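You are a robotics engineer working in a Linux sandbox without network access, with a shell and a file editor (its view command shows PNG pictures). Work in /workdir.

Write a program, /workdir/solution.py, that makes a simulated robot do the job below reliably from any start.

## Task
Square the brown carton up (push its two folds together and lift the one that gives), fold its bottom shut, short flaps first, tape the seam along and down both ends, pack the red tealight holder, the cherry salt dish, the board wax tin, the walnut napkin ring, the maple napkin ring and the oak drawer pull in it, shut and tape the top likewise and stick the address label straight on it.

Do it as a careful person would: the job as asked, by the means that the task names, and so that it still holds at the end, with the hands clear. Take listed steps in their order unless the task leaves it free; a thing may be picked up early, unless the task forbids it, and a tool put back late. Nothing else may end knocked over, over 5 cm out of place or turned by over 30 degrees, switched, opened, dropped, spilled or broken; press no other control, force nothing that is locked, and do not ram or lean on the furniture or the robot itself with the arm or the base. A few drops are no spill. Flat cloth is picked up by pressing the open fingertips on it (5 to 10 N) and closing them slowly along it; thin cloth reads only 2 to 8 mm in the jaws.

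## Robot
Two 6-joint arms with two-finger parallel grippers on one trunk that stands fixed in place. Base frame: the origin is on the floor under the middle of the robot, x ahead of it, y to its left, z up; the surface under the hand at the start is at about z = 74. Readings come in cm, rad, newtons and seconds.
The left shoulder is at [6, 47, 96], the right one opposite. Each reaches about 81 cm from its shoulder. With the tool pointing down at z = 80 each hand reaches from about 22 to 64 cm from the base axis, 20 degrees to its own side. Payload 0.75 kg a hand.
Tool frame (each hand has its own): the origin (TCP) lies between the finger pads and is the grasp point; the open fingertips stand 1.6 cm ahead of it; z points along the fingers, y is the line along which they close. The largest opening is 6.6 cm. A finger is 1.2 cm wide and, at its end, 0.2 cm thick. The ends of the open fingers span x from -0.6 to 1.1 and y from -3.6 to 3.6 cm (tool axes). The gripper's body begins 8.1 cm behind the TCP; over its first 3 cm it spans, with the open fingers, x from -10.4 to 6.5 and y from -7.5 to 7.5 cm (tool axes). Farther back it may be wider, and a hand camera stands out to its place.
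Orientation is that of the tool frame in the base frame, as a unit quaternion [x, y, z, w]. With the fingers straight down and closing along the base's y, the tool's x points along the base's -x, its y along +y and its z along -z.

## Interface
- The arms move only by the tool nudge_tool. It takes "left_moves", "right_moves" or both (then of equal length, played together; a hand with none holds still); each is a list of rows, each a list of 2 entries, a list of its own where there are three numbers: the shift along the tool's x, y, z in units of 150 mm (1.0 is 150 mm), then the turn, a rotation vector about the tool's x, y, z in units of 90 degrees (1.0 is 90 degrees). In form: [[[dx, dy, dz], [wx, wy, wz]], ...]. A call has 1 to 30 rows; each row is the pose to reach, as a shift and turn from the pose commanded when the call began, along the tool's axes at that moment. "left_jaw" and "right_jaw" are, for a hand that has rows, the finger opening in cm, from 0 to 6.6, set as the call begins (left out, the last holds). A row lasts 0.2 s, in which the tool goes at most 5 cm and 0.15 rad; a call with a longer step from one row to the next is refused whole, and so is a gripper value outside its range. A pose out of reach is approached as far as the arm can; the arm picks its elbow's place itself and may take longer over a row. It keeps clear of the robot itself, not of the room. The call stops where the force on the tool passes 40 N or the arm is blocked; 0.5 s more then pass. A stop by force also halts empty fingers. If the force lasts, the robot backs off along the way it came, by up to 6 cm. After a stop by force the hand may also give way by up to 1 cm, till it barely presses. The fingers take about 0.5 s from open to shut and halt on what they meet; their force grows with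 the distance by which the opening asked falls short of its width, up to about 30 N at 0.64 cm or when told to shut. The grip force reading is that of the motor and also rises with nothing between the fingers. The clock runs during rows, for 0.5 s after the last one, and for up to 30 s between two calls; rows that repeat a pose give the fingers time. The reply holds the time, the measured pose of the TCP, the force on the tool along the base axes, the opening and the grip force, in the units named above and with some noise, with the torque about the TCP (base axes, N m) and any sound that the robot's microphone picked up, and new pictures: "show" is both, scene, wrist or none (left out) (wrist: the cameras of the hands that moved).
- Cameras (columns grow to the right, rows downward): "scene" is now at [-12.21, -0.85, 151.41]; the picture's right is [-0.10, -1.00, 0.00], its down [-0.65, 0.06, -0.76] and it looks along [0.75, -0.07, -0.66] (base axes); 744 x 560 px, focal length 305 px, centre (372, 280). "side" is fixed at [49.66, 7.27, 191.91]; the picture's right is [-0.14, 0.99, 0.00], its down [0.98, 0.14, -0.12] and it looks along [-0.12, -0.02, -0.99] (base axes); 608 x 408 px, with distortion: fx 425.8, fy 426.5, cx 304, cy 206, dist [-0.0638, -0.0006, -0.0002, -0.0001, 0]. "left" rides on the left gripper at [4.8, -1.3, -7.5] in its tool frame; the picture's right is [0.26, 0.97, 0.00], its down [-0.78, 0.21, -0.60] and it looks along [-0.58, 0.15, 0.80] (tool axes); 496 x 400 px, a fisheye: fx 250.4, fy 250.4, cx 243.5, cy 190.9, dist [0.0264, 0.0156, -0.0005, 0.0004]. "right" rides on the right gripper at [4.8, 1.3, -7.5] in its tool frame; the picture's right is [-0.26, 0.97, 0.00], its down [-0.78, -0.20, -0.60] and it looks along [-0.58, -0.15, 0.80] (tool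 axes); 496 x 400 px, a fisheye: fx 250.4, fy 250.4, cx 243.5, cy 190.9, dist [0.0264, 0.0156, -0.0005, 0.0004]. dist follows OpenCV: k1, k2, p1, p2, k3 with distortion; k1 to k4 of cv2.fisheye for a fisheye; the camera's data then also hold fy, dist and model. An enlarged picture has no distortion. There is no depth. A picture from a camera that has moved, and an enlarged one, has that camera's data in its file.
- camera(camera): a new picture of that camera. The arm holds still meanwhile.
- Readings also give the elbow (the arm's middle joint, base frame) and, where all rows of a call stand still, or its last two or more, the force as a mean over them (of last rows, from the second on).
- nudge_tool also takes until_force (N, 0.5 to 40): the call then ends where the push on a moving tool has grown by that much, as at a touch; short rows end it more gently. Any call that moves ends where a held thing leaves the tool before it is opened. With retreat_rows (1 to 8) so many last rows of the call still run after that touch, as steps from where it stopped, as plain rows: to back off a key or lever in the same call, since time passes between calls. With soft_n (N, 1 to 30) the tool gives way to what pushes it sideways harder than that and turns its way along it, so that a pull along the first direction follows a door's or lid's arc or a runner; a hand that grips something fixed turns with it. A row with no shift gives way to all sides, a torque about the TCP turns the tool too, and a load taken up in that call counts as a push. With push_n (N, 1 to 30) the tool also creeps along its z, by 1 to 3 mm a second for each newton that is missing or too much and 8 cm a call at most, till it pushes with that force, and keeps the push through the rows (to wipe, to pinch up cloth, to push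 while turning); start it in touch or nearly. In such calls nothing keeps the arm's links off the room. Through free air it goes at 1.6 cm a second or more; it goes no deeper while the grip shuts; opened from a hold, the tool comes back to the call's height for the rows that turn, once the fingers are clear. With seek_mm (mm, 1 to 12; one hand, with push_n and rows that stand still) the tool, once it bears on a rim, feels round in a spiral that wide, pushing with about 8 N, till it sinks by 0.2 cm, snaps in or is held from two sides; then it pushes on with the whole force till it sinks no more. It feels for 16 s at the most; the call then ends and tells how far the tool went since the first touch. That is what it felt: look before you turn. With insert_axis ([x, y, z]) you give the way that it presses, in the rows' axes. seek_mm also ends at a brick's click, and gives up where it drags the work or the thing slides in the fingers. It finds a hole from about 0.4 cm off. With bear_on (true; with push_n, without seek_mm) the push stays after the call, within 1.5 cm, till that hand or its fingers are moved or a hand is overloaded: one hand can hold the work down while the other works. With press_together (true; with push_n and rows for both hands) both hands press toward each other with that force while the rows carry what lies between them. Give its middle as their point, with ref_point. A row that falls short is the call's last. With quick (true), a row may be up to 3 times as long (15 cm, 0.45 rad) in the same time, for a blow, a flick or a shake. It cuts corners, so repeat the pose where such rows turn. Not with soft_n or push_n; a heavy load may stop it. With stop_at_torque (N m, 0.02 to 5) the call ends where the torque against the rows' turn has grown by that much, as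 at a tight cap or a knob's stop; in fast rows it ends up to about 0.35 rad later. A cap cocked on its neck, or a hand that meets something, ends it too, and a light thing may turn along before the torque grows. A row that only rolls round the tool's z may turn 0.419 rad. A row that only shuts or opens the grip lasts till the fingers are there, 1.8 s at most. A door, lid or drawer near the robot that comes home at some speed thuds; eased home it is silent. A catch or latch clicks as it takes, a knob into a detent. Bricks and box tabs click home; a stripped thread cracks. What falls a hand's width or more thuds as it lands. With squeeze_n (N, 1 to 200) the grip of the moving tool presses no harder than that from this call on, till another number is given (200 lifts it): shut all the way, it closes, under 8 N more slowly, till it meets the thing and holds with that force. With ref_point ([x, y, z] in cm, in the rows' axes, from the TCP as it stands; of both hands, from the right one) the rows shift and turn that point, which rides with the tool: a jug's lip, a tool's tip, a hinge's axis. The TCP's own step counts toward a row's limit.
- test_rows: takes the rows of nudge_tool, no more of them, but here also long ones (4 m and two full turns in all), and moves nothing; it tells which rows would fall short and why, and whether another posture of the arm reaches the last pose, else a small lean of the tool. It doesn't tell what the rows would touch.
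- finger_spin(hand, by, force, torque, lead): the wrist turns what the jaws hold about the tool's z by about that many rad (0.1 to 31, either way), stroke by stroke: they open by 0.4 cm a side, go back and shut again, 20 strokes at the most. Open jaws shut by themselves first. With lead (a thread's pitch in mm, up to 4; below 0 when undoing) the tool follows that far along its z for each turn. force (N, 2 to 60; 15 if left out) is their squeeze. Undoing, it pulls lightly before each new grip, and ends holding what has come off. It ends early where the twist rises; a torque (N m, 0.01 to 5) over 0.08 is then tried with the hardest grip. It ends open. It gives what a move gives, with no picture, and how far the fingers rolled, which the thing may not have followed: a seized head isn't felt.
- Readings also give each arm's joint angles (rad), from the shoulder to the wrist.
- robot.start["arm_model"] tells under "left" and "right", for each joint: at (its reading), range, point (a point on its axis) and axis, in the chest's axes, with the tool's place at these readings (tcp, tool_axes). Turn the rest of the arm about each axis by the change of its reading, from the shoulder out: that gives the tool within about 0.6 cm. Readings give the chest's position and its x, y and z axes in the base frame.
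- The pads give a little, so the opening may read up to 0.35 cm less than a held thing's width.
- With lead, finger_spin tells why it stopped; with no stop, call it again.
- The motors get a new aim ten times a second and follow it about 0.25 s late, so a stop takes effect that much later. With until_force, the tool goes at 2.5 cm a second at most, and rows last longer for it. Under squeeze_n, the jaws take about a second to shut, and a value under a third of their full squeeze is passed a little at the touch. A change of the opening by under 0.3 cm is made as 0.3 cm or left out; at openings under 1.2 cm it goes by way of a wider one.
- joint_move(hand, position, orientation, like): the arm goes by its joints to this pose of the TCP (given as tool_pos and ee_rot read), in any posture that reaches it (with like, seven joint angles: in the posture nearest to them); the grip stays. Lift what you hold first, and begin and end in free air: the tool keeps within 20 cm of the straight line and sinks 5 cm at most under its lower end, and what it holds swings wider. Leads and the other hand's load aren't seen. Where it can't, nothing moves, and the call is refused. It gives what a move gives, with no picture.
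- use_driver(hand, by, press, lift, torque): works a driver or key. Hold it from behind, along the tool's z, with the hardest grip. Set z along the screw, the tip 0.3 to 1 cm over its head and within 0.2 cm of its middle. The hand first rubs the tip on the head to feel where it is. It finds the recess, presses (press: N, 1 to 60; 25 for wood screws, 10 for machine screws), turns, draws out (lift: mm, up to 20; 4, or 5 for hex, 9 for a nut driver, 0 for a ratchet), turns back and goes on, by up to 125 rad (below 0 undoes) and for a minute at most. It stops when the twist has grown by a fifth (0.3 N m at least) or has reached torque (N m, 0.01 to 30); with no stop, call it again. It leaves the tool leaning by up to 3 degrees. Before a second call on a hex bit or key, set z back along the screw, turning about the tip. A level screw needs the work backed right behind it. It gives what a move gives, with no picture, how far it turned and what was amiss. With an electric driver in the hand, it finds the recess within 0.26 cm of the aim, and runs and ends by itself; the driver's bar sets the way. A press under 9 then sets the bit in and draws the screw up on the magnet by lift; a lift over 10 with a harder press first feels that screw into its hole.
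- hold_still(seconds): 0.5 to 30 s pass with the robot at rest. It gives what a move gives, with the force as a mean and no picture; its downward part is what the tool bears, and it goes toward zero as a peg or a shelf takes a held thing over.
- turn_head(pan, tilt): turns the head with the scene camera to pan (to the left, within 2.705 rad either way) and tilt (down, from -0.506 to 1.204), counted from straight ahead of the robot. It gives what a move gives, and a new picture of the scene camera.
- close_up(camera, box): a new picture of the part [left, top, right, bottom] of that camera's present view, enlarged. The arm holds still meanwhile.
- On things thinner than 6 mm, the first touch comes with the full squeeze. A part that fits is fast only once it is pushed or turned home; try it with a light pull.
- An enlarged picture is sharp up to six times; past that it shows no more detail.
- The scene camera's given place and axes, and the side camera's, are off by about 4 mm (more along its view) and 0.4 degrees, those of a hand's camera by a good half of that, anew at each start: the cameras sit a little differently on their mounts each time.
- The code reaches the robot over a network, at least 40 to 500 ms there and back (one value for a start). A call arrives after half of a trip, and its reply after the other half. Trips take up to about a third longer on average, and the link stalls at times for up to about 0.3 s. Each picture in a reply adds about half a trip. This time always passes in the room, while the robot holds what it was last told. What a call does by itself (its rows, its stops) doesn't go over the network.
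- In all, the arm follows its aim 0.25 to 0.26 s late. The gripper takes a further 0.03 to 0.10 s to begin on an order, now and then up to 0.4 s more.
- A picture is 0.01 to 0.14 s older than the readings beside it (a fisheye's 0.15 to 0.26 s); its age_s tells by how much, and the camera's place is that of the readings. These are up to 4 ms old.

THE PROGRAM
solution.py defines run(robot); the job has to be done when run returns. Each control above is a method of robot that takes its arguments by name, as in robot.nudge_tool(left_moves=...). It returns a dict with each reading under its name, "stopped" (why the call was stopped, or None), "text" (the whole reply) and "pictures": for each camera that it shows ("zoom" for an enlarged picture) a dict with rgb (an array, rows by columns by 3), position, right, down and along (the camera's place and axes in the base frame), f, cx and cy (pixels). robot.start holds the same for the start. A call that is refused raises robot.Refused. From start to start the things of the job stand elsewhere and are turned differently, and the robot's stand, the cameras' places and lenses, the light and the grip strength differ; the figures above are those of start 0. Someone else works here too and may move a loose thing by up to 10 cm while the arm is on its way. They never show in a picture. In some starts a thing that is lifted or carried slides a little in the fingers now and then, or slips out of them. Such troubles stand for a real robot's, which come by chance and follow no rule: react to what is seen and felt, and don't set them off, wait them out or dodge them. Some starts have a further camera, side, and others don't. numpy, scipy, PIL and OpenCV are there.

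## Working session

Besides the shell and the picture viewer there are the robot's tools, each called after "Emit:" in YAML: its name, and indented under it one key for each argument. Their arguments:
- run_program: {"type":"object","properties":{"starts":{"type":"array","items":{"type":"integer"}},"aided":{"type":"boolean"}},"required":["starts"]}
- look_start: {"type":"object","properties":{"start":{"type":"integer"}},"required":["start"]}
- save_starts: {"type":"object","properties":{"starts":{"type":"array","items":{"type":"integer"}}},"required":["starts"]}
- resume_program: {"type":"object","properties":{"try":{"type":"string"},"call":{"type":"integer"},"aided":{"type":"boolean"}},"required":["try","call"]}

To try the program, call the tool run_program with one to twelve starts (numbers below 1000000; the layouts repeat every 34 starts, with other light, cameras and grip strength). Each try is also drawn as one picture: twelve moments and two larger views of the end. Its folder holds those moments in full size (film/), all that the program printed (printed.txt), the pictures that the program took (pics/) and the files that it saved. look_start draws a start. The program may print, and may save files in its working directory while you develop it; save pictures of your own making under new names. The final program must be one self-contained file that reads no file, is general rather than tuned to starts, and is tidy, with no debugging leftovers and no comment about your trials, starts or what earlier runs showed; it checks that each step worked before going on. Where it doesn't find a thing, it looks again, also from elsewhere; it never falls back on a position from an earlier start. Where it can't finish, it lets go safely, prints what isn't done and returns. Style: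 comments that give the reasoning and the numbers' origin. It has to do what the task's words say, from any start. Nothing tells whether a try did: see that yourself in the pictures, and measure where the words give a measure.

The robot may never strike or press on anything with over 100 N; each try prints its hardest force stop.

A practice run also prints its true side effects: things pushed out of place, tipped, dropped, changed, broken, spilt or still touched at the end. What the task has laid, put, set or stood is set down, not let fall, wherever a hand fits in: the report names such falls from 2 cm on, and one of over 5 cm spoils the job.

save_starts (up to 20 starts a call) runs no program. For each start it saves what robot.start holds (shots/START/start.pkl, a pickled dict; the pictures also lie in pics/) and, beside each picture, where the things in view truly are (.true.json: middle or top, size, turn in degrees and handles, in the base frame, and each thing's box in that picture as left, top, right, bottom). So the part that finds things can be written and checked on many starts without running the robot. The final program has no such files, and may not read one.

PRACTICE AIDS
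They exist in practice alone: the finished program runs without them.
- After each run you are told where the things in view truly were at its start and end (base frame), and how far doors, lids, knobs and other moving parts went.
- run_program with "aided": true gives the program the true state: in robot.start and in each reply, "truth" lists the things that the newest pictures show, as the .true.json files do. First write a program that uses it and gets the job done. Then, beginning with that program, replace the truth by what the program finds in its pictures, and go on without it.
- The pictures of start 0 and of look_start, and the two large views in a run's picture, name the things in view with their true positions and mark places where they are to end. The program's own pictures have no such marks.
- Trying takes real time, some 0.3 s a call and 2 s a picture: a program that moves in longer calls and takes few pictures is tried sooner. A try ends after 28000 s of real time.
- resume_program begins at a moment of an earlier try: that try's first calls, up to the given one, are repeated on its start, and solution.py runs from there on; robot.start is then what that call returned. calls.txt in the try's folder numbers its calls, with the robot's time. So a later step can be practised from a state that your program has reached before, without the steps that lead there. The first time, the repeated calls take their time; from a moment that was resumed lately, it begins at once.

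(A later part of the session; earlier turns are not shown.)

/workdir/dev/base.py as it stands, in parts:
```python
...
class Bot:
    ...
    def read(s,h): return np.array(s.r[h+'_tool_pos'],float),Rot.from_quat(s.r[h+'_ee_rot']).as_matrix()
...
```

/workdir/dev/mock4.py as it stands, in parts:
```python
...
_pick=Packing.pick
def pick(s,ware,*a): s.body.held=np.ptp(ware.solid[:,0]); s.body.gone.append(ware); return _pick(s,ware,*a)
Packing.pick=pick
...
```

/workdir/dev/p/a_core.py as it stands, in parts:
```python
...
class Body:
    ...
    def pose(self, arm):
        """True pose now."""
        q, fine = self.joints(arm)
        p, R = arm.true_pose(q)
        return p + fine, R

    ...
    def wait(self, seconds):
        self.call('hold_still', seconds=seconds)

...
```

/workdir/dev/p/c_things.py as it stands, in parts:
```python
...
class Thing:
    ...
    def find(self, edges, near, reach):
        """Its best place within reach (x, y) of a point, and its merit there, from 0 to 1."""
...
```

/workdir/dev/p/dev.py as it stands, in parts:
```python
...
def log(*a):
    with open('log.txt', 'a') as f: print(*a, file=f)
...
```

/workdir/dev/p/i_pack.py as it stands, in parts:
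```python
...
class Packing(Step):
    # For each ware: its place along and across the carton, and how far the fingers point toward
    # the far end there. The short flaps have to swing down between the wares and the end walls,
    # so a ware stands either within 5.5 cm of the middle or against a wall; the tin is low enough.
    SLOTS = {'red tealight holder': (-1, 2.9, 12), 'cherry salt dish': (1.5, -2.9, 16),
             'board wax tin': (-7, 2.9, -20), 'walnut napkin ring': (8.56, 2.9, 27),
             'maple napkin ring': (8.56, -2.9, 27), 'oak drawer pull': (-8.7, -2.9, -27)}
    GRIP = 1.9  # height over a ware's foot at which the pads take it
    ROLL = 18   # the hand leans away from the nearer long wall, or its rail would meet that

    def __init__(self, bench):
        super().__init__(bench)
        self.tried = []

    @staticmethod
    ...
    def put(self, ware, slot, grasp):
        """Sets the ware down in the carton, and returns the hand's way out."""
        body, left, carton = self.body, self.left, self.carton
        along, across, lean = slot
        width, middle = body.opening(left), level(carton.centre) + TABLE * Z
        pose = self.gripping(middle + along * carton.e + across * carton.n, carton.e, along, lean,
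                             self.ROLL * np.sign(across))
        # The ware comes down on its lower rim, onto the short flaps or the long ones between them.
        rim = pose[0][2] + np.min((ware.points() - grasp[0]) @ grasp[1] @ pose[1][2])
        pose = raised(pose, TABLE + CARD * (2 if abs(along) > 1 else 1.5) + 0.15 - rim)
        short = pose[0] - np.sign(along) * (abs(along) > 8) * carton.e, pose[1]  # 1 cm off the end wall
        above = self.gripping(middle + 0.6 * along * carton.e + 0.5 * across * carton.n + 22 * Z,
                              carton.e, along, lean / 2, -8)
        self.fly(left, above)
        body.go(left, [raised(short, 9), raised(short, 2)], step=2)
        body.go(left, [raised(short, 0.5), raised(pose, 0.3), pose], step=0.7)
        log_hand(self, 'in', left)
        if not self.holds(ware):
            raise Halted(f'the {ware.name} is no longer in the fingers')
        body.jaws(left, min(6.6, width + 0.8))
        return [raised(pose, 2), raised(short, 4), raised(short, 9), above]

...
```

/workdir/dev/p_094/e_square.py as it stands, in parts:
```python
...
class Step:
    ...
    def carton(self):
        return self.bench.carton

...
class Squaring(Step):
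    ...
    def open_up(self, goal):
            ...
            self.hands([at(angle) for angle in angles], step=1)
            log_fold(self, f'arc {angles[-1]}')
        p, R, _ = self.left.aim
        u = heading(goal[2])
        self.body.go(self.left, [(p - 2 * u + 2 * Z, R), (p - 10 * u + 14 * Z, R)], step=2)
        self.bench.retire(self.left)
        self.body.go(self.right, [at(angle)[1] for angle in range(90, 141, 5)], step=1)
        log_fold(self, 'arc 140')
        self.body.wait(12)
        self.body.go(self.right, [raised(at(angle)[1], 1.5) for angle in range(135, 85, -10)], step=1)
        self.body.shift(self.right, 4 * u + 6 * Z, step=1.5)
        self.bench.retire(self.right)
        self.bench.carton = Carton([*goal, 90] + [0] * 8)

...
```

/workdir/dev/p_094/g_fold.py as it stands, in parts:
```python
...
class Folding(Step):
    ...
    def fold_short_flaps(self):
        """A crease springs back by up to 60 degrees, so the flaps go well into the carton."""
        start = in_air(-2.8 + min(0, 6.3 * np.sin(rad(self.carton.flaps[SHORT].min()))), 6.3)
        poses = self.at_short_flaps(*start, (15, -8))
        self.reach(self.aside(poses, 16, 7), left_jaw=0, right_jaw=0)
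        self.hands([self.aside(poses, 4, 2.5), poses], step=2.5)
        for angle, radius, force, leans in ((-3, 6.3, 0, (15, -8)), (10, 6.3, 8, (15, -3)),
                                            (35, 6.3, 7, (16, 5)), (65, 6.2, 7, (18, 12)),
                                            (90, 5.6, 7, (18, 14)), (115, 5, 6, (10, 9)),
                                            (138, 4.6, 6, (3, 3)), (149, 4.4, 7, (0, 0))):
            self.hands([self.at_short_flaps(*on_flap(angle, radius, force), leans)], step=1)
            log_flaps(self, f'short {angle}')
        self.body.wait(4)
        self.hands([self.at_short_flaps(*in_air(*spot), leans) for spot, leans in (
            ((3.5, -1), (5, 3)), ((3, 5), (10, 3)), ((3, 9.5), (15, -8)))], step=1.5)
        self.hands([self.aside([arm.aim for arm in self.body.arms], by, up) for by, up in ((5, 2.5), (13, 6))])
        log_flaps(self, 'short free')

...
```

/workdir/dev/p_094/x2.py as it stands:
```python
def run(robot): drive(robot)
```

```bash
cd /workdir; for r in 101 102 103; do echo "=== $r"; grep -E "fallen|FAILED|CRASH|SHUT|Error|RETRY" runs/${r}_*/log.txt | grep -v "TEST DROP" | cut -c1-130 | head -30; grep "^     " runs/${r}_*/log.txt | tail -1; done
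```

```text
=== 101
  fallen red tealight holder 18.0 [68.6 32.5 40.6] 0 8.7,5.0,3.0 [[69.0, 32.3, 76.9], 0]
  fallen cherry salt dish 18.0 [48.9 38.2  0. ] 0 9.2,2.3,3.1 [[49.3, 38.1, 76.7], 0]
  fallen board wax tin 18.0 [61.9 27.5  0. ] 0 8.0,5.6,3.6 [[62.4, 27.4, 76.3], 0]
  fallen walnut napkin ring 18.0 [55.9 45.7  0. ] 0 9.1,2.4,2.0 [[56.4, 45.6, 76.7], 0]
  fallen maple napkin ring 18.0 [56.  33.1  0. ] 0 9.1,2.5,2.5 [[56.4, 32.9, 76.7], 0]
  fallen oak drawer pull 18.0 [ 68.6  55.4 251.8] 78 3.2,2.0,6.4 [[70.5, 56.2, 75.9], 78]
CRASH Traceback (most recent call last):
    job.folding.shut(); log('SHUT'); bench.retire()
         ~~~~~^^^^^^^^^^^^^^^
=== 102
  fallen red tealight holder 18.0 [25.9 24.7 59.5] 0 7.3,5.3,2.6 [[26.9, 25.2, 75.7], 0]
  fallen cherry salt dish 18.0 [48.5 50.7  0. ] 0 8.8,2.2,1.4 [[48.8, 50.8, 76.7], 0]
  fallen board wax tin 18.0 [34.4 42.2  0. ] 180 0.8,8.2,5.1 [[34.6, 42.3, 76.3], 180]
  fallen walnut napkin ring 18.0 [47.1 39.9  6.1] 90 2.4,4.0,5.4 [[47.4, 40.1, 77.6], 90]
  fallen maple napkin ring 18.0 [41.2 44.6  0. ] 0 9.2,2.6,3.0 [[41.5, 44.7, 76.7], 0]
  fallen oak drawer pull 18.0 [43.7 43.3  0. ] 180 4.2,8.0,6.4 [[44.0, 43.5, 76.9], 180]
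SHUT
     teal(-1.0,4.6,0.4)t4 salt(1.1,-3.8,0.2)t5 wax(-7.1,3.4,0.7)t180 napk(6.6,3.8,0.7)t180 napk(8.5,-3.5,0.7)t0 draw(-8.1,-3.7,0.7)t180 C 37.0,-0.7,5.2 y-29 t90 w89
=== 103
  fallen red tealight holder 18.0 [52.1 34.9 66. ] 0 9.2,5.3,2.1 [[52.3, 34.5, 76.9], 0]
  fallen cherry salt dish 18.0 [35.2 41.4  0. ] 0 9.4,3.1,2.2 [[35.4, 41.1, 76.7], 0]
  fallen board wax tin 18.0 [44.8 27.   0. ] 0 7.9,4.9,3.8 [[45.0, 26.6, 76.3], 0]
  fallen walnut napkin ring 18.0 [40.7 47.9  0. ] 0 8.7,2.0,3.9 [[40.9, 47.5, 76.7], 0]
  fallen maple napkin ring 18.0 [40.8 34.6  0. ] 0 9.3,2.4,3.2 [[41.0, 34.2, 76.7], 0]
  fallen oak drawer pull 18.0 [47.6 40.   0. ] 0 7.2,3.3,5.4 [[47.7, 39.6, 76.9], 0]
  fallen oak drawer pull 18.0 [56.1 45.8  0. ] 180 3.3,5.8,3.8 [[57.4, 46.1, 75.7], 180]
SHUT
     teal(-0.8,3.8,0.4)t4 salt(1.2,-4.6,0.3)t5 wax(-6.9,3.5,0.7)t0 napk(8.1,3.5,0.7)t0 napk(8.4,-3.3,0.7)t0 draw(-8.9,-3.5,0.7)t180 C 36.6,-1.2,5.2 y-29 t90 w89
```

```bash
cd /workdir; grep -B14 -A8 CRASH runs/101_*/log.txt | cut -c1-170; tail -3 runs/101_*/log.txt; grep -E "short 149|short free|long \(" runs/09[13]_*/log.txt | grep ": t " | grep "long (35" | cut -d: -f3- | awk '{print $1,$2,$3,$4,$5}' | head -0; for r in 102 103 096; do grep -E "short 149|short free|long \(" runs/${r}_*/log.txt | cut -c1-120; done
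```

```text
  [407] short 35: t l39 r36 f-48 b-48 | lag -0.1,0.0,-0.1 -0.4,0.0,-0.2 C 35.6,-0.6,5.2 y-33 t90 w90
  [408] short 65: t l68 r67 f-48 b-48 | lag -0.1,0.0,-0.1 -0.2,-0.1,-0.2 C 35.6,-0.6,5.2 y-33 t90 w90
  [409] short 90: t l94 r93 fnan b-48 | lag 0.0,0.0,-0.1 -0.5,0.1,-0.3 C 35.6,-0.6,5.2 y-33 t90 w90
  [410] short 115: t l116 r117 fnan bnan | lag 0.1,0.1,-0.0 -0.6,0.2,-0.3 C 35.6,-0.6,5.2 y-33 t90 w90
  [411] short 138: t l137 r134 fnan bnan | lag 0.3,-0.1,0.4 -0.2,0.1,-0.1 C 35.6,-0.6,5.2 y-33 t90 w90
  [412] short 149: t l141 r134 fnan bnan | lag 0.8,-0.3,0.8 -0.7,0.5,0.0 C 35.5,-0.6,5.2 y-33 t90 w90
  [415] short free: t l84 r80 f-48 b-48 | lag -0.0,0.2,0.1 -0.1,0.1,0.0 C 35.3,-0.5,5.2 y-35 t90 w90
  [416] seen 35.0,-0.3,-34.2,90.0 [-49  88 -46  88] fit 0.56 | C 35.3,-0.5,5.2 y-35 t90 w90 t l84 r80 f-48 b-48
  flap 1 down 0.54 up 0.38
  flap 3 down 0.69 up 0.47
  [419] long (0, 7): t l84 r80 f10 b8 | lag -0.7,-0.8,0.5 0.0,0.2,0.3 C 35.0,-0.9,5.2 y-35 t90 w90
  [420] long (35, 8): t l84 r80 f16 b16 | lag 3.6,2.7,0.1 -0.8,-0.1,0.0 C 36.2,1.2,5.2 y-40 t90 w90
  [421] long (35, 13): t l84 r81 f18 b17 | lag 3.5,2.6,0.1 -0.7,-0.0,-0.1 C 36.2,1.2,5.2 y-40 t90 w90
  [422] stopped: stopped in row 3 (left hand): the arm was blocked (hand on something outside); the commanded pose is now the measured one
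CRASH Traceback (most recent call last):
  File "solution.py", line 2974, in run
    job.folding.shut(); log('SHUT'); bench.retire()
    ~~~~~~~~~~~~~~~~^^
  File "solution.py", line 1945, in shut
    self.fold_long_flaps()
    ~~~~~~~~~~~~~~~~~~~~^^
  File "solution.py", line 1909, in fold_long_flaps
    push((35, force), hold=2)
    raise Halted(reason)
<run_path>.Halted: stopped in row 3 (left hand): the arm was blocked (hand on something outside); the commanded pose is now the measured one

  [417] short 149: t l139 r144 fnan bnan | lag 0.2,-0.0,0.2 -0.8,0.6,0.1 C 36.9,-0.5,5.2 y-28 t90 w89
  [420] short free: t l82 r86 f-49 b-48 | lag -0.1,0.0,0.1 -0.1,0.2,0.1 C 36.9,-0.5,5.2 y-29 t90 w90
  [424] long (0, 7): t l82 r85 f5 b12 | lag -0.7,-0.5,0.3 0.0,0.1,0.3 C 36.9,-0.2,5.2 y-29 t90 w90
  [425] long (35, 8): t l83 r85 f21 b28 | lag 2.1,1.7,0.6 0.0,-0.4,-0.3 C 38.4,0.6,5.2 y-34 t90 w90
  [426] long (35, 13): t l86 r87 f34 b47 | lag -1.0,-1.1,0.0 -0.2,0.0,-0.4 C 37.2,0.0,5.2 y-30 t90 w90
  [427] long (91, 10): t l90 r90 f90 b90 | lag -0.6,-0.3,0.0 -0.2,-0.2,-0.0 C 37.2,0.0,5.2 y-30 t90 w90
  [450] short 149: t l139 r144 fnan bnan | lag 0.4,0.1,0.2 -0.8,0.8,0.1 C 36.5,-1.0,5.2 y-29 t90 w89
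  [453] short free: t l83 r86 f-50 b-48 | lag 0.2,0.1,0.2 0.1,0.0,-0.0 C 36.2,-1.1,5.2 y-31 t90 w89
  [457] long (0, 7): t l83 r86 f12 b8 | lag -0.9,-0.8,0.7 0.1,0.2,0.2 C 36.0,-1.6,5.2 y-31 t90 w89
  [458] long (35, 8): t l84 r86 f20 b32 | lag 1.8,1.4,0.4 -0.2,-0.5,-0.3 C 37.9,0.0,5.2 y-35 t90 w89
  [459] long (35, 13): t l86 r88 f31 b48 | lag -0.8,-0.8,-0.2 -0.3,0.1,-0.4 C 37.0,-0.4,5.2 y-32 t90 w89
  [460] long (91, 10): t l90 r90 f90 b90 | lag -0.4,0.0,-0.0 -0.2,0.1,0.1 C 37.0,-0.4,5.2 y-32 t90 w89
  [537] short 149: t l139 r144 fnan bnan | lag 0.3,-0.0,0.2 -0.6,0.6,0.3 C 35.7,-0.1,5.2 y-29 t90 w91
  [540] short free: t l82 r85 f-48 b-49 | lag -0.1,0.1,-0.0 -0.0,0.1,0.2 C 35.6,-0.0,5.2 y-29 t90 w91
  [544] long (0, 7): t l82 r85 f5 b13 | lag -0.8,-0.7,0.3 0.1,0.1,0.2 C 35.6,0.1,5.2 y-29 t90 w91
  [545] long (35, 8): t l83 r86 f32 b18 | lag 2.3,1.8,0.1 -0.1,-0.1,0.2 C 35.9,0.2,5.2 y-32 t90 w91
  [546] long (35, 13): t l87 r87 f42 b41 | lag -1.1,-1.0,-0.1 -0.2,0.1,-0.3 C 34.8,-0.4,5.2 y-29 t90 w90
  [547] long (91, 10): t l90 r90 f90 b90 | lag -0.5,-0.2,0.1 -0.2,-0.1,-0.0 C 34.8,-0.4,5.2 y-29 t90 w90
```

```bash
cd /workdir; for f in runs/09[123]_*/log.txt; do awk -v n=$(echo $f | cut -d/ -f2) '/short 149: t/{a=$5" "$6} /short free: t/{b=$5" "$6} /long \(35.*: t /{c=$4} /long \(91.*: t /{print n,a,"|",b,"|",c}' $f; done | column -c 200; grep "^     " runs/101_*/log.txt | tail -1; grep "^     " runs/093_start35/log.txt | tail -1;  grep -h RETRY runs/09[123]_*/log.txt | cut -d']' -f2 | cut -c1-70 | sort | uniq -c | sort -rn
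```

```text
         ~~~~~^^^^^^^^^^^^^^^
     teal(-0.3,5.2,0.4)t4 salt(1.2,-3.1,0.2)t5 wax(-6.8,3.4,0.7)t0 napk(8.9,3.4,0.7)t0 napk(8.9,-3.2,0.7)t0 draw(-8.7,-3.3,0.7)t0 C 36.5,-0.7,5.2 y-29 t90 w90
      3  the tape gun doesn't sit right in the fingers ['g', 'seal', 'run', 'l
      3  the fallen tape gun can't be seen ['g', 'seal', 'make_ready', 'slide_
      3  the board wax tin can't be seen ['g', 'pack', '<genexpr>', 'pick', 's
      3  tape is missing on the seam ['g', 'seal', 'run', 'inspect'
      3  stopped in row 5 (left hand): the held thing left the tool; the comma
      2  stopped in row 21 (right hand): the held thing left the tool; the com
      2  a short flap has stayed up ['g', 'seal', 'shut'
      1 RETRY gun slipped 330
      1 RETRY gun slipped 164
      1 RETRY gun slipped 130
      1  tape is missing on the seam and the near end ['g', 'seal', 'run', 'in
      1  tape is missing on the near end ['g', 'seal', 'run', 'inspect'
      1  stopped in row 7 (left hand): the held thing left the tool; the comma
      1  stopped in row 6 (left hand): the arm was blocked (hand on something 
      1  stopped in row 5 (right hand): the arm was blocked; the commanded pos
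      1  stopped in row 4 (left hand): the force on the tool passed its limit 
      1  stopped in row 3 (left hand): the arm was blocked (hand on something 
      1  stopped in row 1 (left hand): the held thing left the tool; the commabash: column: command not found
```

```bash
cd /workdir; python3 - <<'E'
import re,glob
for f in sorted(glob.glob('runs/08[57]_*/log.txt')+glob.glob('runs/09[123]_*/log.txt')):
    t=open(f).read(); i=t.find('== pack')
    if i<0: continue
    g=re.findall(r'^ +teal.*',t[:i],re.M)[-1]; t=t[i:]
    a=re.findall(r'short 149: t (\S+ \S+)',t); b=re.findall(r'short free: t (\S+ \S+)',t); c=re.findall(r'long \(35, (\d+)',t)
    print(f.split('/')[1][:3]+f.split('start')[1][:2].strip('/').rjust(3),*a,'|',*b,'|',c[-1:] and c[-1],'|',*re.findall(r'(?:wax|napk|draw)\((\S+?),',g), 'RETRY'*('RETRY' in t[:t.find('held')]))
E
```

```text
087 15 l141 r144 | l84 r86 | 8 | -6.8 8.6 8.7 -8.8 
087 16 l141 r144 | l84 r85 | 8 | -7.0 8.7 8.7 -8.8 
087 18 l141 r144 | l83 r85 | 8 | -7.5 8.7 8.6 -8.8 
087 20 l140 r144 | l83 r85 | 8 | -7.0 8.7 8.7 -8.9 
087 23 l140 r144 | l84 r86 | 8 | -7.2 8.6 8.7 -8.8 
087 26 l141 r144 | l83 r85 | 13 | -7.2 8.7 8.6 -8.7 
087 28 l139 r144 | l82 r85 | 13 | -7.4 8.5 8.4 -8.8 
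087 29 l141 r144 | l83 r85 | 8 | -6.9 8.4 8.5 -8.9 
087  3 l140 r144 | l83 r85 | 8 | -7.2 8.6 8.5 -8.9 
087 31 l140 r144 | l84 r85 | 8 | -7.0 8.6 8.6 -8.9 
087 33 l141 r144 | l84 r85 | 8 | -6.8 8.6 8.6 -8.6 
091  0 l141 r144 | l84 r85 | 8 | -7.2 8.8 8.7 -8.8 
091 11 l140 r144 | l83 r85 | 8 | -7.0 8.4 8.6 -8.6 
091 14 l141 r144 | l83 r85 | 8 | -7.2 8.5 8.6 -8.8 
091 15 l139 r144 | l83 r85 | 13 | -7.2 8.6 8.4 -8.7 
091 19 l141 r144 | l83 r85 | 8 | -7.1 8.6 8.5 -9.0 
091  2 l141 r144 | l84 r85 | 8 | -7.2 8.7 8.5 -8.9 
091 20 l141 r144 | l83 r85 | 8 | -6.9 8.7 8.7 -9.0 
091 25 l140 r144 | l83 r85 | 8 | -7.2 8.7 8.4 -8.8 
091 27 l140 r144 | l83 r85 | 8 | -6.9 8.5 8.5 -8.6 
091  6 l139 r144 | l82 r85 | 13 | -7.3 8.5 8.1 -8.8 
091  8 l141 r144 | l83 r85 | 13 | -7.1 8.6 8.6 -8.8 
092  1 l141 r144 | l84 r86 | 8 | -7.1 8.7 8.7 -8.9 
092 10 l141 r144 | l84 r85 | 8 | -7.3 8.5 8.7 -9.0 
092 12 l141 r144 | l84 r86 | 8 | -7.2 8.5 8.8 -8.7 
092 17 l141 r144 | l84 r85 | 8 | -7.2 8.5 8.5 -8.8 
092 21 l140 r144 | l84 r86 | 8 | -7.2 8.8 8.6 -8.6 
092 22 l141 r144 | l84 r86 | 8 | -7.3 8.4 8.7 -8.9 
092 26 l141 r144 | l84 r86 | 8 | -7.0 8.3 8.6 -8.3 
092 29 l141 r144 | l83 r85 | 8 | -7.0 8.4 8.8 -8.7 
092 30 l141 r121 l141 r121 l141 r121 l141 r121 | l83 r72 l85 r72 l85 r73 l86 r73 | 8 | -6.4 8.4 8.6 -7.7 RETRY
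092  5 l140 r144 | l84 r86 | 8 | -7.0 8.5 8.6 -8.5 
092  7 l140 r144 | l83 r86 | 8 | -7.3 8.5 8.6 -8.8 
092  9 l141 r144 | l83 r86 | 8 | -7.0 8.6 8.5 -8.3 
093 26 l141 r144 | l84 r85 | 8 | -6.6 8.8 8.7 -8.2 
093 30 l140 r144 | l83 r85 | 13 | -6.6 8.6 8.6 -8.5 
093 35 l141 r144 | l84 r86 | 8 | -6.8 8.9 8.9 -8.7 
093 36 l141 r144 | l84 r86 | 8 | -7.0 8.7 8.6 -8.7 
093 38 l141 r144 | l84 r86 | 8 | -7.3 8.6 8.6 -8.8 
093 47 l140 r144 | l84 r86 | 8 | -6.8 8.6 8.7 -8.9 
093 53 l139 r144 | l82 r85 | 13 | -7.2 8.5 8.4 -8.8 
093 56 l141 r144 | l83 r85 | 8 | -7.0 8.5 8.7 -8.6 
093 60 l141 r144 | l84 r86 | 8 | -6.7 8.6 8.7 -8.8 
093 64 l140 r144 | l83 r85 | 8 | -6.7 8.4 8.4 -8.5 
093 66 l141 r144 | l84 r86 | 8 | -7.0 8.6 8.6 -8.8 
```

```bash
cd /workdir; grep -E "^ +teal" runs/092_start30/log.txt | tail -1; grep -E "^ +teal" runs/101_start35/log.txt | tail -1; cd dev; python3 - <<'E'
s=open('p/i_pack.py').read()
s=s.replace("'oak drawer pull': (-8.7, -2.9, -27)","'oak drawer pull': (-9.3, -2.9, -27)")
s=s.replace("so a ware stands either within 5.5 cm of the middle or against a wall; the tin is low enough.","so a ware stands either within 5.5 cm of the middle or against a wall; the tin is low enough.\n    # The pull, which is the tallest, goes 0.4 cm farther than it can, to be sure that it touches.")
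s=s.replace("short = pose[0] - np.sign(along) * (abs(along) > 8) * carton.e, pose[1]  # 1 cm off the end wall","short = pose[0] + (np.clip(along, -7.7, 7.6) - along) * carton.e, pose[1]  # off the end wall")
open('p/i_pack.py','w').write(s)
s=open('p/g_fold.py').read()
s=s.replace("self.body.wait(4)","self.body.wait(12)")
open('p/g_fold.py','w').write(s)
E
cd p; ./mk [a-w]_*.py dev.py x2.py; cd ..; sed -i 's/np.ptp(ware.solid\[:,0\])/np.ptp(ware.upper_part()[:,1])/' mock4.py; time OMP_NUM_THREADS=1 python3 mock4.py 2>&1 | grep -c '!' 
```

```text
     teal(-4.7,5.2,0.7)t3 salt(1.0,-2.4,0.3)t9 wax(-6.4,1.0,0.1)t57 napk(8.4,4.3,0.7)t3 napk(8.6,-2.6,1.1)t3 draw(-7.7,-4.6,1.2)t3 C 41.8,-0.5,5.7 y-35 t93 w89
     teal(-1.3,5.0,0.4)t4 salt(1.2,-3.4,0.2)t5 wax(-7.6,3.7,0.7)t0 napk(8.6,3.6,0.7)t0 napk(8.7,-3.2,0.7)t0 draw(-7.1,-3.5,0.7)t180 C 35.6,-0.6,5.2 y-34 t90 w90
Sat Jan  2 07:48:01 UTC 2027
0
real	2m7.533s
user	4m10.232s
sys	0m1.158s
```

Emit:
run_program:
  starts: [40,43,46,49,51,52,54,55,57,58,59,61]
  aided: true

```text
start 40: the program ran to its end; ended at 938 s after 424 calls; force stops 0; side effects: none; picture: runs/104_start40/film.png
truly, at the start (base frame, cm): brown carton middle [43.6, 8.5, 74.2], turned -82.0 degrees; red tealight holder middle [29.4, 48.3, 76.9], turned 10.0 degrees; brown carton inside top [39.2, 7.9, 82.3], turned -82.0 degrees; cherry salt dish middle [41.3, 32.8, 76.7], turned 10.0 degrees; board wax tin middle [38.1, 49.9, 76.3], turned 10.0 degrees; walnut napkin ring middle [32.6, 31.2, 76.7], turned 10.0 degrees; maple napkin ring middle [39.7, 41.3, 76.7], turned 10.0 degrees; oak drawer pull middle [31.0, 39.7, 76.9], turned 10.0 degrees; address label middle [49.2, -48.1, 81.5], turned -87.0 degrees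; order board middle [35.4, 40.5, 74.6], turned 10.0 degrees; brown carton front bottom flap middle [34.6, 7.2, 74.2], turned to 0.0 degrees (shut 90.0, open 0.0); brown carton left bottom flap middle [34.6, 10.3, 74.8], turned to 0.0 degrees (shut 90.0, open 0.0); brown carton back bottom flap middle [36.7, -8.6, 75.1], turned to 0.0 degrees (shut 90.0, open 0.0); brown carton left wall middle [43.2, 11.4, 74.8], turned to 2.0 degrees (shut 90.0, open 0.0); brown carton back wall middle [45.8, -7.4, 75.1], turned to 178.0 degrees (shut 90.0, open 0.0); brown carton left top flap middle [51.9, 12.6, 74.8], turned to 0.0 degrees (shut 90.0, open 0.0)
truly, at the end (base frame, cm): brown carton middle [31.5, -8.3, 79.2], turned 149.0 degrees; red tealight holder middle [36.8, 2.8, 76.2], turned 60.0 degrees; brown carton inside top [35.7, -1.3, 74.8], turned 149.0 degrees; cherry salt dish middle [33.9, -5.4, 75.8], turned 25.0 degrees; board wax tin middle [31.2, 5.4, 75.9], turned 9.0 degrees; walnut napkin ring middle [44.8, -2.7, 76.2], turned 47.0 degrees; maple napkin ring middle [41.4, -8.6, 76.2], turned 48.0 degrees; oak drawer pull middle [26.3, 0.4, 76.5], turned 14.0 degrees; address label middle [33.5, -4.4, 84.6], turned 59.0 degrees; order board middle [35.4, 40.5, 74.6], turned 10.0 degrees; red tape gun middle [45.0, -29.7, 76.9], turned -11.0 degrees; label feeder middle [52.5, -47.9, 77.7], turned -87.0 degrees; brown carton front top flap middle [33.6, -4.8, 84.3], turned to 90.2 degrees (shut 90.0, open 0.0)
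truly, parts that move: brown carton front bottom flap turns from 90 (shut) to 0 (open) degrees: 0 at the start, -2.8 to 90.4 on the way, 90 at the end; brown carton left bottom flap turns from 90 (shut) to 0 (open) degrees: 0 at the start, 0 to 151.7 on the way, 89.7 at the end; brown carton back bottom flap turns from 90 (shut) to 0 (open) degrees: 0 at the start, -6 to 90.5 on the way, 90 at the end; brown carton left wall turns from 90 (shut) to 0 (open) degrees: 2 at the start, 2 to 135 on the way, 89 at the end; brown carton back wall turns from 90 (shut) to 0 (open) degrees: 178 at the start, 45 to 178 on the way, 91 at the end; brown carton left top flap turns from 90 (shut) to 0 (open) degrees: 0 at the start, 0 to 141.1 on the way, 90 at the end; brown carton front top flap turns from 90 (shut) to 0 (open) degrees: 0 at the start, -88.2 to 90.3 on the way, 90.2 at the end; brown carton right bottom flap turns from 90 (shut) to 0 (open) degrees: -0 at the start, -0 to 157.2 on the way, 89.8 at the end
The carton is packed, taped and labelled.

start 43: the program ran to its end; ended at 902 s after 410 calls; force stops 0; side effects: none; picture: runs/104_start43/film.png
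truly, at the start (base frame, cm): brown carton middle [42.8, 8.9, 74.2], turned -101.0 degrees; red tealight holder middle [50.5, 34.1, 76.9], turned 100.0 degrees; brown carton inside top [38.4, 9.8, 82.3], turned -101.0 degrees; cherry salt dish middle [66.1, 45.8, 76.7], turned 100.0 degrees; board wax tin middle [48.9, 42.8, 76.3], turned 100.0 degrees; walnut napkin ring middle [67.6, 37.1, 76.7], turned 100.0 degrees; maple napkin ring middle [57.5, 44.3, 76.7], turned 100.0 degrees; oak drawer pull middle [59.0, 35.6, 76.9], turned 100.0 degrees; address label middle [57.6, -47.2, 81.5], turned -80.0 degrees; brown carton back bottom flap middle [30.7, -5.0, 75.1], turned to 0.0 degrees (shut 90.0, open 0.0); brown carton back wall middle [39.6, -6.8, 75.1], turned to 178.0 degrees (shut 90.0, open 0.0); brown carton front bottom flap middle [33.8, 10.7, 74.2], turned to 0.0 degrees (shut 90.0, open 0.0); brown carton left bottom flap middle [34.8, 13.6, 74.8], turned to 0.0 degrees (shut 90.0, open 0.0); brown carton left wall middle [43.4, 11.9, 74.8], turned to 2.0 degrees (shut 90.0, open 0.0); brown carton back top flap middle [48.6, -8.6, 75.1], turned to 0.0 degrees (shut 90.0, open 0.0); brown carton front top flap middle [51.8, 7.1, 74.2], turned to 0.0 degrees (shut 90.0, open 0.0)
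truly, at the end (base frame, cm): brown carton middle [31.9, -7.9, 79.2], turned 150.0 degrees; red tealight holder middle [37.3, 3.5, 76.2], turned 64.0 degrees; brown carton inside top [36.0, -0.8, 74.8], turned 150.0 degrees; cherry salt dish middle [34.7, -5.0, 76.0], turned 103.0 degrees; board wax tin middle [31.5, 5.9, 75.9], turned 100.0 degrees; walnut napkin ring middle [45.3, -1.8, 76.2], turned 106.0 degrees; maple napkin ring middle [42.0, -7.7, 76.2], turned 105.0 degrees; oak drawer pull middle [26.6, 0.9, 76.5], turned 156.0 degrees; address label middle [33.8, -4.4, 84.5], turned 62.0 degrees; red tape gun middle [50.3, -29.9, 76.9], turned -5.0 degrees; order board middle [58.3, 39.9, 74.6], turned 100.0 degrees; label feeder middle [60.8, -46.7, 77.7], turned -80.0 degrees
truly, parts that move: brown carton back bottom flap turns from 90 (shut) to 0 (open) degrees: 0 at the start, -7.7 to 90.5 on the way, 90 at the end; brown carton back wall turns from 90 (shut) to 0 (open) degrees: 178 at the start, 45 to 178 on the way, 90.9 at the end; brown carton front bottom flap turns from 90 (shut) to 0 (open) degrees: 0 at the start, -7.4 to 90.4 on the way, 90 at the end; brown carton left bottom flap turns from 90 (shut) to 0 (open) degrees: 0 at the start, 0 to 149.4 on the way, 89.7 at the end; brown carton left wall turns from 90 (shut) to 0 (open) degrees: 2 at the start, 2 to 135 on the way, 89.1 at the end; brown carton back top flap turns from 90 (shut) to 0 (open) degrees: 0 at the start, -86.4 to 90.3 on the way, 90.2 at the end; brown carton front top flap turns from 90 (shut) to 0 (open) degrees: 0 at the start, -87.3 to 90.3 on the way, 90.2 at the end; brown carton left top flap turns from 90 (shut) to 0 (open) degrees: 0 at the start, 0 to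 141.3 on the way, 90 at the end
The carton is packed, taped and labelled.

start 46: the program ran to its end; ended at 1001 s after 431 calls; force stops 0; side effects: none; picture: runs/104_start46/film.png
truly, at the start (base frame, cm): brown carton middle [47.0, -4.0, 74.2], turned -90.0 degrees; red tealight holder middle [63.2, 30.5, 76.9], turned -114.0 degrees; brown carton inside top [42.5, -4.0, 82.3], turned -90.0 degrees; cherry salt dish middle [43.8, 29.4, 76.7], turned -114.0 degrees; board wax tin middle [59.7, 22.4, 76.3], turned -114.0 degrees; walnut napkin ring middle [47.3, 37.4, 76.7], turned -114.0 degrees; maple napkin ring middle [51.7, 25.9, 76.7], turned -114.0 degrees; oak drawer pull middle [55.2, 34.0, 76.9], turned -114.0 degrees; address label middle [54.7, -56.0, 81.5], turned -90.0 degrees; brown carton left bottom flap middle [38.3, -1.0, 74.8], turned to 0.0 degrees (shut 90.0, open 0.0); brown carton front bottom flap middle [37.9, -4.0, 74.2], turned to 0.0 degrees (shut 90.0, open 0.0); order board middle [53.5, 29.9, 74.6], turned -114.0 degrees; brown carton back bottom flap middle [37.9, -20.0, 75.1], turned to 0.0 degrees (shut 90.0, open 0.0); brown carton left wall middle [47.0, -1.0, 74.8], turned to 2.0 degrees (shut 90.0, open 0.0); brown carton back wall middle [47.0, -20.0, 75.1], turned to 178.0 degrees (shut 90.0, open 0.0); brown carton left top flap middle [55.7, -1.0, 74.8], turned to 0.0 degrees (shut 90.0, open 0.0)
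truly, at the end (base frame, cm): brown carton middle [31.7, -7.9, 79.2], turned 149.0 degrees; red tealight holder middle [38.7, 3.6, 76.0], turned -123.0 degrees; brown carton inside top [35.9, -0.9, 74.8], turned 149.0 degrees; cherry salt dish middle [35.3, -4.2, 76.0], turned -121.0 degrees; board wax tin middle [31.9, 6.6, 75.9], turned -12.0 degrees; walnut napkin ring middle [45.2, -2.5, 76.2], turned -110.0 degrees; maple napkin ring middle [41.7, -8.2, 76.2], turned -106.0 degrees; oak drawer pull middle [26.8, 1.1, 76.5], turned -81.0 degrees; address label middle [33.7, -4.3, 84.5], turned 59.0 degrees; red tape gun middle [48.0, -41.8, 76.9], turned 0.0 degrees; order board middle [53.5, 29.9, 74.6], turned -114.0 degrees; label feeder middle [58.0, -56.0, 77.7], turned -90.0 degrees
truly, parts that move: brown carton left bottom flap turns from 90 (shut) to 0 (open) degrees: 0 at the start, 0 to 152.4 on the way, 89.7 at the end; brown carton front bottom flap turns from 90 (shut) to 0 (open) degrees: 0 at the start, -5.6 to 90.7 on the way, 90 at the end; brown carton back bottom flap turns from 90 (shut) to 0 (open) degrees: 0 at the start, -6.4 to 90.7 on the way, 90 at the end; brown carton left wall turns from 90 (shut) to 0 (open) degrees: 2 at the start, 2 to 135 on the way, 90.4 at the end; brown carton back wall turns from 90 (shut) to 0 (open) degrees: 178 at the start, 45 to 178 on the way, 89.6 at the end; brown carton left top flap turns from 90 (shut) to 0 (open) degrees: 0 at the start, 0 to 141 on the way, 89.9 at the end; brown carton front top flap turns from 90 (shut) to 0 (open) degrees: 0 at the start, -86.2 to 90.3 on the way, 90.2 at the end; brown carton back top flap turns from 90 (shut) to 0 (open) degrees: 0 at the start, -85.9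 to 90.3 on the way, 90.2 at the end
The carton is packed, taped and labelled.

start 49: the program ran to its end; ended at 940 s after 437 calls; force stops 0; side effects: none; picture: runs/104_start49/film.png
truly, at the start (base frame, cm): brown carton middle [40.7, -3.5, 74.2], turned -71.0 degrees; red tealight holder middle [40.6, 21.8, 76.9], turned 92.0 degrees; brown carton inside top [36.5, -5.0, 82.3], turned -71.0 degrees; cherry salt dish middle [57.6, 31.2, 76.7], turned 92.0 degrees; board wax tin middle [40.2, 30.5, 76.3], turned 92.0 degrees; walnut napkin ring middle [58.0, 22.5, 76.7], turned 92.0 degrees; maple napkin ring middle [48.9, 30.9, 76.7], turned 92.0 degrees; oak drawer pull middle [49.3, 22.1, 76.9], turned 92.0 degrees; address label middle [50.1, -60.8, 81.5], turned -73.0 degrees; brown carton left bottom flap middle [31.4, -3.6, 74.8], turned to 0.0 degrees (shut 90.0, open 0.0); brown carton front bottom flap middle [32.1, -6.5, 74.2], turned to 0.0 degrees (shut 90.0, open 0.0); brown carton back bottom flap middle [37.3, -21.6, 75.1], turned to 0.0 degrees (shut 90.0, open 0.0); brown carton left wall middle [39.7, -0.7, 74.8], turned to 2.0 degrees (shut 90.0, open 0.0); brown carton back wall middle [45.9, -18.6, 75.1], turned to 178.0 degrees (shut 90.0, open 0.0); order board middle [49.1, 26.5, 74.6], turned 92.0 degrees; brown carton left top flap middle [48.0, 2.2, 74.8], turned to 0.0 degrees (shut 90.0, open 0.0)
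truly, at the end (base frame, cm): brown carton middle [31.3, -8.4, 79.2], turned 150.0 degrees; red tealight holder middle [36.6, 3.5, 76.3], turned -118.0 degrees; brown carton inside top [35.4, -1.3, 74.8], turned 150.0 degrees; cherry salt dish middle [34.2, -5.7, 76.0], turned 95.0 degrees; board wax tin middle [31.1, 5.3, 75.9], turned 92.0 degrees; walnut napkin ring middle [44.5, -2.7, 76.2], turned 73.0 degrees; maple napkin ring middle [41.2, -8.6, 76.2], turned 113.0 degrees; oak drawer pull middle [26.1, 0.4, 76.5], turned 100.0 degrees; address label middle [33.3, -5.0, 84.5], turned 61.0 degrees; red tape gun middle [41.7, -39.4, 76.9], turned 2.0 degrees; order board middle [49.1, 26.5, 74.6], turned 92.0 degrees; label feeder middle [53.2, -59.8, 77.7], turned -73.0 degrees; brown carton front top flap middle [33.4, -4.8, 84.3], turned to 90.2 degrees (shut 90.0, open 0.0)
truly, parts that move: brown carton left bottom flap turns from 90 (shut) to 0 (open) degrees: 0 at the start, 0 to 151.2 on the way, 89.7 at the end; brown carton front bottom flap turns from 90 (shut) to 0 (open) degrees: 0 at the start, -2.6 to 90.4 on the way, 90 at the end; brown carton back bottom flap turns from 90 (shut) to 0 (open) degrees: 0 at the start, -5.3 to 90.5 on the way, 90 at the end; brown carton left wall turns from 90 (shut) to 0 (open) degrees: 2 at the start, 2 to 135 on the way, 89.5 at the end; brown carton back wall turns from 90 (shut) to 0 (open) degrees: 178 at the start, 45 to 178 on the way, 90.5 at the end; brown carton left top flap turns from 90 (shut) to 0 (open) degrees: 0 at the start, 0 to 140.7 on the way, 90 at the end; brown carton front top flap turns from 90 (shut) to 0 (open) degrees: 0 at the start, -87.1 to 90.3 on the way, 90.2 at the end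; brown carton back top flap turns from 90 (shut) to 0 (open) degrees: 0 at the start, -88.1 to 90.3 on the way, 90.2 at the end
The carton is packed, taped and labelled.

start 51: the program ran to its end; ended at 1109 s after 440 calls; force stops 0; side effects: none; picture: runs/104_start51/film.png
truly, at the start (base frame, cm): brown carton middle [43.3, 11.4, 74.2], turned -79.0 degrees; red tealight holder middle [50.3, 50.2, 76.9], turned -37.0 degrees; brown carton inside top [38.9, 10.6, 82.3], turned -79.0 degrees; cherry salt dish middle [46.7, 31.0, 76.7], turned -37.0 degrees; board wax tin middle [57.3, 44.9, 76.3], turned -37.0 degrees; walnut napkin ring middle [39.7, 36.4, 76.7], turned -37.0 degrees; maple napkin ring middle [52.0, 37.9, 76.7], turned -37.0 degrees; oak drawer pull middle [45.0, 43.3, 76.9], turned -37.0 degrees; address label middle [42.5, -42.5, 81.5], turned -108.0 degrees; brown carton back bottom flap middle [37.5, -6.0, 75.1], turned to 0.0 degrees (shut 90.0, open 0.0); brown carton front bottom flap middle [34.4, 9.6, 74.2], turned to 0.0 degrees (shut 90.0, open 0.0); brown carton left bottom flap middle [34.1, 12.7, 74.8], turned to 0.0 degrees (shut 90.0, open 0.0); brown carton back wall middle [46.5, -4.2, 75.1], turned to 178.0 degrees (shut 90.0, open 0.0); brown carton left wall middle [42.7, 14.4, 74.8], turned to 2.0 degrees (shut 90.0, open 0.0); red tape gun middle [41.4, -22.0, 76.9], turned -10.0 degrees; brown carton back top flap middle [55.4, -2.5, 75.1], turned to 0.0 degrees (shut 90.0, open 0.0)
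truly, at the end (base frame, cm): brown carton middle [33.6, -6.2, 79.2], turned 154.0 degrees; red tealight holder middle [38.4, 5.0, 76.2], turned -30.0 degrees; brown carton inside top [37.2, 1.1, 74.8], turned 154.0 degrees; cherry salt dish middle [36.4, -3.7, 76.1], turned -40.0 degrees; board wax tin middle [32.4, 7.3, 75.9], turned -25.0 degrees; walnut napkin ring middle [46.4, 0.5, 76.2], turned -12.0 degrees; maple napkin ring middle [43.5, -5.6, 76.2], turned -36.0 degrees; oak drawer pull middle [27.7, 2.3, 76.5], turned -35.0 degrees; address label middle [35.2, -2.6, 84.5], turned 64.0 degrees; label feeder middle [45.7, -43.5, 77.7], turned -108.0 degrees; order board middle [48.4, 40.9, 74.6], turned -38.0 degrees; red tape gun middle [41.3, -22.1, 76.9], turned -10.0 degrees; brown carton right top flap middle [30.7, 4.3, 83.9], turned to 90.0 degrees (shut 90.0, open 0.0)
truly, parts that move: brown carton back bottom flap turns from 90 (shut) to 0 (open) degrees: 0 at the start, -5.8 to 90.5 on the way, 90 at the end; brown carton front bottom flap turns from 90 (shut) to 0 (open) degrees: 0 at the start, -5.6 to 90.5 on the way, 90 at the end; brown carton left bottom flap turns from 90 (shut) to 0 (open) degrees: 0 at the start, 0 to 152.5 on the way, 89.7 at the end; brown carton back wall turns from 90 (shut) to 0 (open) degrees: 178 at the start, 45 to 178 on the way, 90.7 at the end; brown carton left wall turns from 90 (shut) to 0 (open) degrees: 2 at the start, 2 to 135 on the way, 89.3 at the end; brown carton back top flap turns from 90 (shut) to 0 (open) degrees: 0 at the start, -86.8 to 90.3 on the way, 90.2 at the end; brown carton left top flap turns from 90 (shut) to 0 (open) degrees: 0 at the start, 0 to 140.9 on the way, 90 at the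 end; brown carton front top flap turns from 90 (shut) to 0 (open) degrees: 0 at the start, -94.8 to 90.3 on the way, 90.3 at the end
The carton is packed, taped and labelled.

start 52: the program ran to its end; ended at 1066 s after 430 calls; force stops 0; side effects: none; picture: runs/104_start52/film.png
truly, at the start (base frame, cm): brown carton middle [42.0, 1.0, 74.2], turned -90.0 degrees; red tealight holder middle [64.2, 33.6, 76.9], turned -91.0 degrees; brown carton inside top [37.5, 1.0, 82.3], turned -90.0 degrees; cherry salt dish middle [46.6, 25.1, 76.7], turned -91.0 degrees; board wax tin middle [64.0, 24.8, 76.3], turned -91.0 degrees; walnut napkin ring middle [46.8, 33.9, 76.7], turned -91.0 degrees; maple napkin ring middle [55.3, 24.9, 76.7], turned -91.0 degrees; oak drawer pull middle [55.5, 33.7, 76.9], turned -91.0 degrees; address label middle [49.7, -51.0, 81.5], turned -90.0 degrees; brown carton back bottom flap middle [32.9, -15.0, 75.1], turned to 0.0 degrees (shut 90.0, open 0.0); brown carton back wall middle [42.0, -15.0, 75.1], turned to 178.0 degrees (shut 90.0, open 0.0); brown carton front bottom flap middle [32.9, 1.0, 74.2], turned to 0.0 degrees (shut 90.0, open 0.0); brown carton left bottom flap middle [33.3, 4.0, 74.8], turned to 0.0 degrees (shut 90.0, open 0.0); brown carton left wall middle [42.0, 4.0, 74.8], turned to 2.0 degrees (shut 90.0, open 0.0); brown carton back top flap middle [51.1, -15.0, 75.1], turned to 0.0 degrees (shut 90.0, open 0.0); brown carton front top flap middle [51.1, 1.0, 74.2], turned to 0.0 degrees (shut 90.0, open 0.0)
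truly, at the end (base frame, cm): brown carton middle [32.2, -8.6, 79.2], turned 149.0 degrees; red tealight holder middle [38.4, 2.7, 76.0], turned -121.0 degrees; brown carton inside top [36.4, -1.5, 74.8], turned 149.0 degrees; cherry salt dish middle [35.9, -5.2, 76.1], turned -103.0 degrees; board wax tin middle [31.8, 5.4, 75.9], turned 30.0 degrees; walnut napkin ring middle [45.6, -2.8, 76.2], turned -80.0 degrees; maple napkin ring middle [42.2, -8.7, 76.2], turned -108.0 degrees; oak drawer pull middle [27.0, 0.3, 76.5], turned -53.0 degrees; address label middle [34.2, -4.9, 84.5], turned 59.0 degrees; red tape gun middle [43.0, -37.0, 76.9], turned 0.0 degrees; label feeder middle [53.0, -51.0, 77.7], turned -90.0 degrees; brown carton front top flap middle [34.3, -5.1, 84.3], turned to 90.2 degrees (shut 90.0, open 0.0); order board middle [55.4, 29.3, 74.6], turned -91.0 degrees
truly, parts that move: brown carton back bottom flap turns from 90 (shut) to 0 (open) degrees: 0 at the start, -5.2 to 90.5 on the way, 90 at the end; brown carton back wall turns from 90 (shut) to 0 (open) degrees: 178 at the start, 45 to 178 on the way, 90.7 at the end; brown carton front bottom flap turns from 90 (shut) to 0 (open) degrees: 0 at the start, -5 to 90.4 on the way, 90 at the end; brown carton left bottom flap turns from 90 (shut) to 0 (open) degrees: 0 at the start, 0 to 150.8 on the way, 89.7 at the end; brown carton left wall turns from 90 (shut) to 0 (open) degrees: 2 at the start, 2 to 135 on the way, 89.3 at the end; brown carton back top flap turns from 90 (shut) to 0 (open) degrees: 0 at the start, -86.8 to 90.3 on the way, 90.2 at the end; brown carton front top flap turns from 90 (shut) to 0 (open) degrees: 0 at the start, -86.7 to 90.3 on the way, 90.2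 at the end; brown carton left top flap turns from 90 (shut) to 0 (open) degrees: 0 at the start, 0 to 140.9 on the way, 90 at the end
The carton is packed, taped and labelled.

start 54: the program ran to its end; ended at 984 s after 428 calls; force stops 0; side effects: none; picture: runs/104_start54/film.png
truly, at the start (base frame, cm): red tealight holder middle [43.9, 26.4, 76.9], turned 71.0 degrees; brown carton inside top [40.6, -7.5, 82.3], turned -101.0 degrees; cherry salt dish middle [63.2, 29.2, 76.7], turned 71.0 degrees; board wax tin middle [46.7, 34.7, 76.3], turned 71.0 degrees; walnut napkin ring middle [60.4, 20.8, 76.7], turned 71.0 degrees; maple napkin ring middle [55.0, 31.9, 76.7], turned 71.0 degrees; oak drawer pull middle [52.1, 23.6, 76.9], turned 71.0 degrees; address label middle [50.9, -58.1, 81.5], turned -119.0 degrees; brown carton front bottom flap middle [36.0, -6.6, 74.2], turned to 0.0 degrees (shut 90.0, open 0.0); brown carton left bottom flap middle [36.9, -3.7, 74.8], turned to 0.0 degrees (shut 90.0, open 0.0); brown carton back bottom flap middle [33.0, -22.3, 75.1], turned to 0.0 degrees (shut 90.0, open 0.0); brown carton left wall middle [45.5, -5.3, 74.8], turned to 2.0 degrees (shut 90.0, open 0.0); brown carton back wall middle [41.9, -24.0, 75.1], turned to 178.0 degrees (shut 90.0, open 0.0); brown carton left top flap middle [54.1, -7.0, 74.8], turned to 0.0 degrees (shut 90.0, open 0.0); brown carton front top flap middle [53.9, -10.0, 74.2], turned to 0.0 degrees (shut 90.0, open 0.0); brown carton back top flap middle [50.9, -25.7, 75.1], turned to 0.0 degrees (shut 90.0, open 0.0)
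truly, at the end (base frame, cm): brown carton middle [31.6, -8.1, 79.2], turned 147.0 degrees; red tealight holder middle [38.1, 3.1, 76.2], turned 59.0 degrees; brown carton inside top [36.1, -1.3, 74.8], turned 147.0 degrees; cherry salt dish middle [35.0, -5.5, 76.0], turned 68.0 degrees; board wax tin middle [32.1, 5.5, 75.9], turned 69.0 degrees; walnut napkin ring middle [44.0, -1.6, 76.2], turned 142.0 degrees; maple napkin ring middle [41.6, -8.8, 76.2], turned 72.0 degrees; oak drawer pull middle [26.9, 1.0, 76.5], turned 11.0 degrees; address label middle [34.0, -4.8, 84.5], turned 57.0 degrees; red tape gun middle [44.4, -43.2, 76.9], turned 0.0 degrees; label feeder middle [53.8, -59.7, 77.7], turned -119.0 degrees; order board middle [53.6, 27.8, 74.6], turned 71.0 degrees; brown carton front top flap middle [33.8, -4.7, 84.3], turned to 90.2 degrees (shut 90.0, open 0.0)
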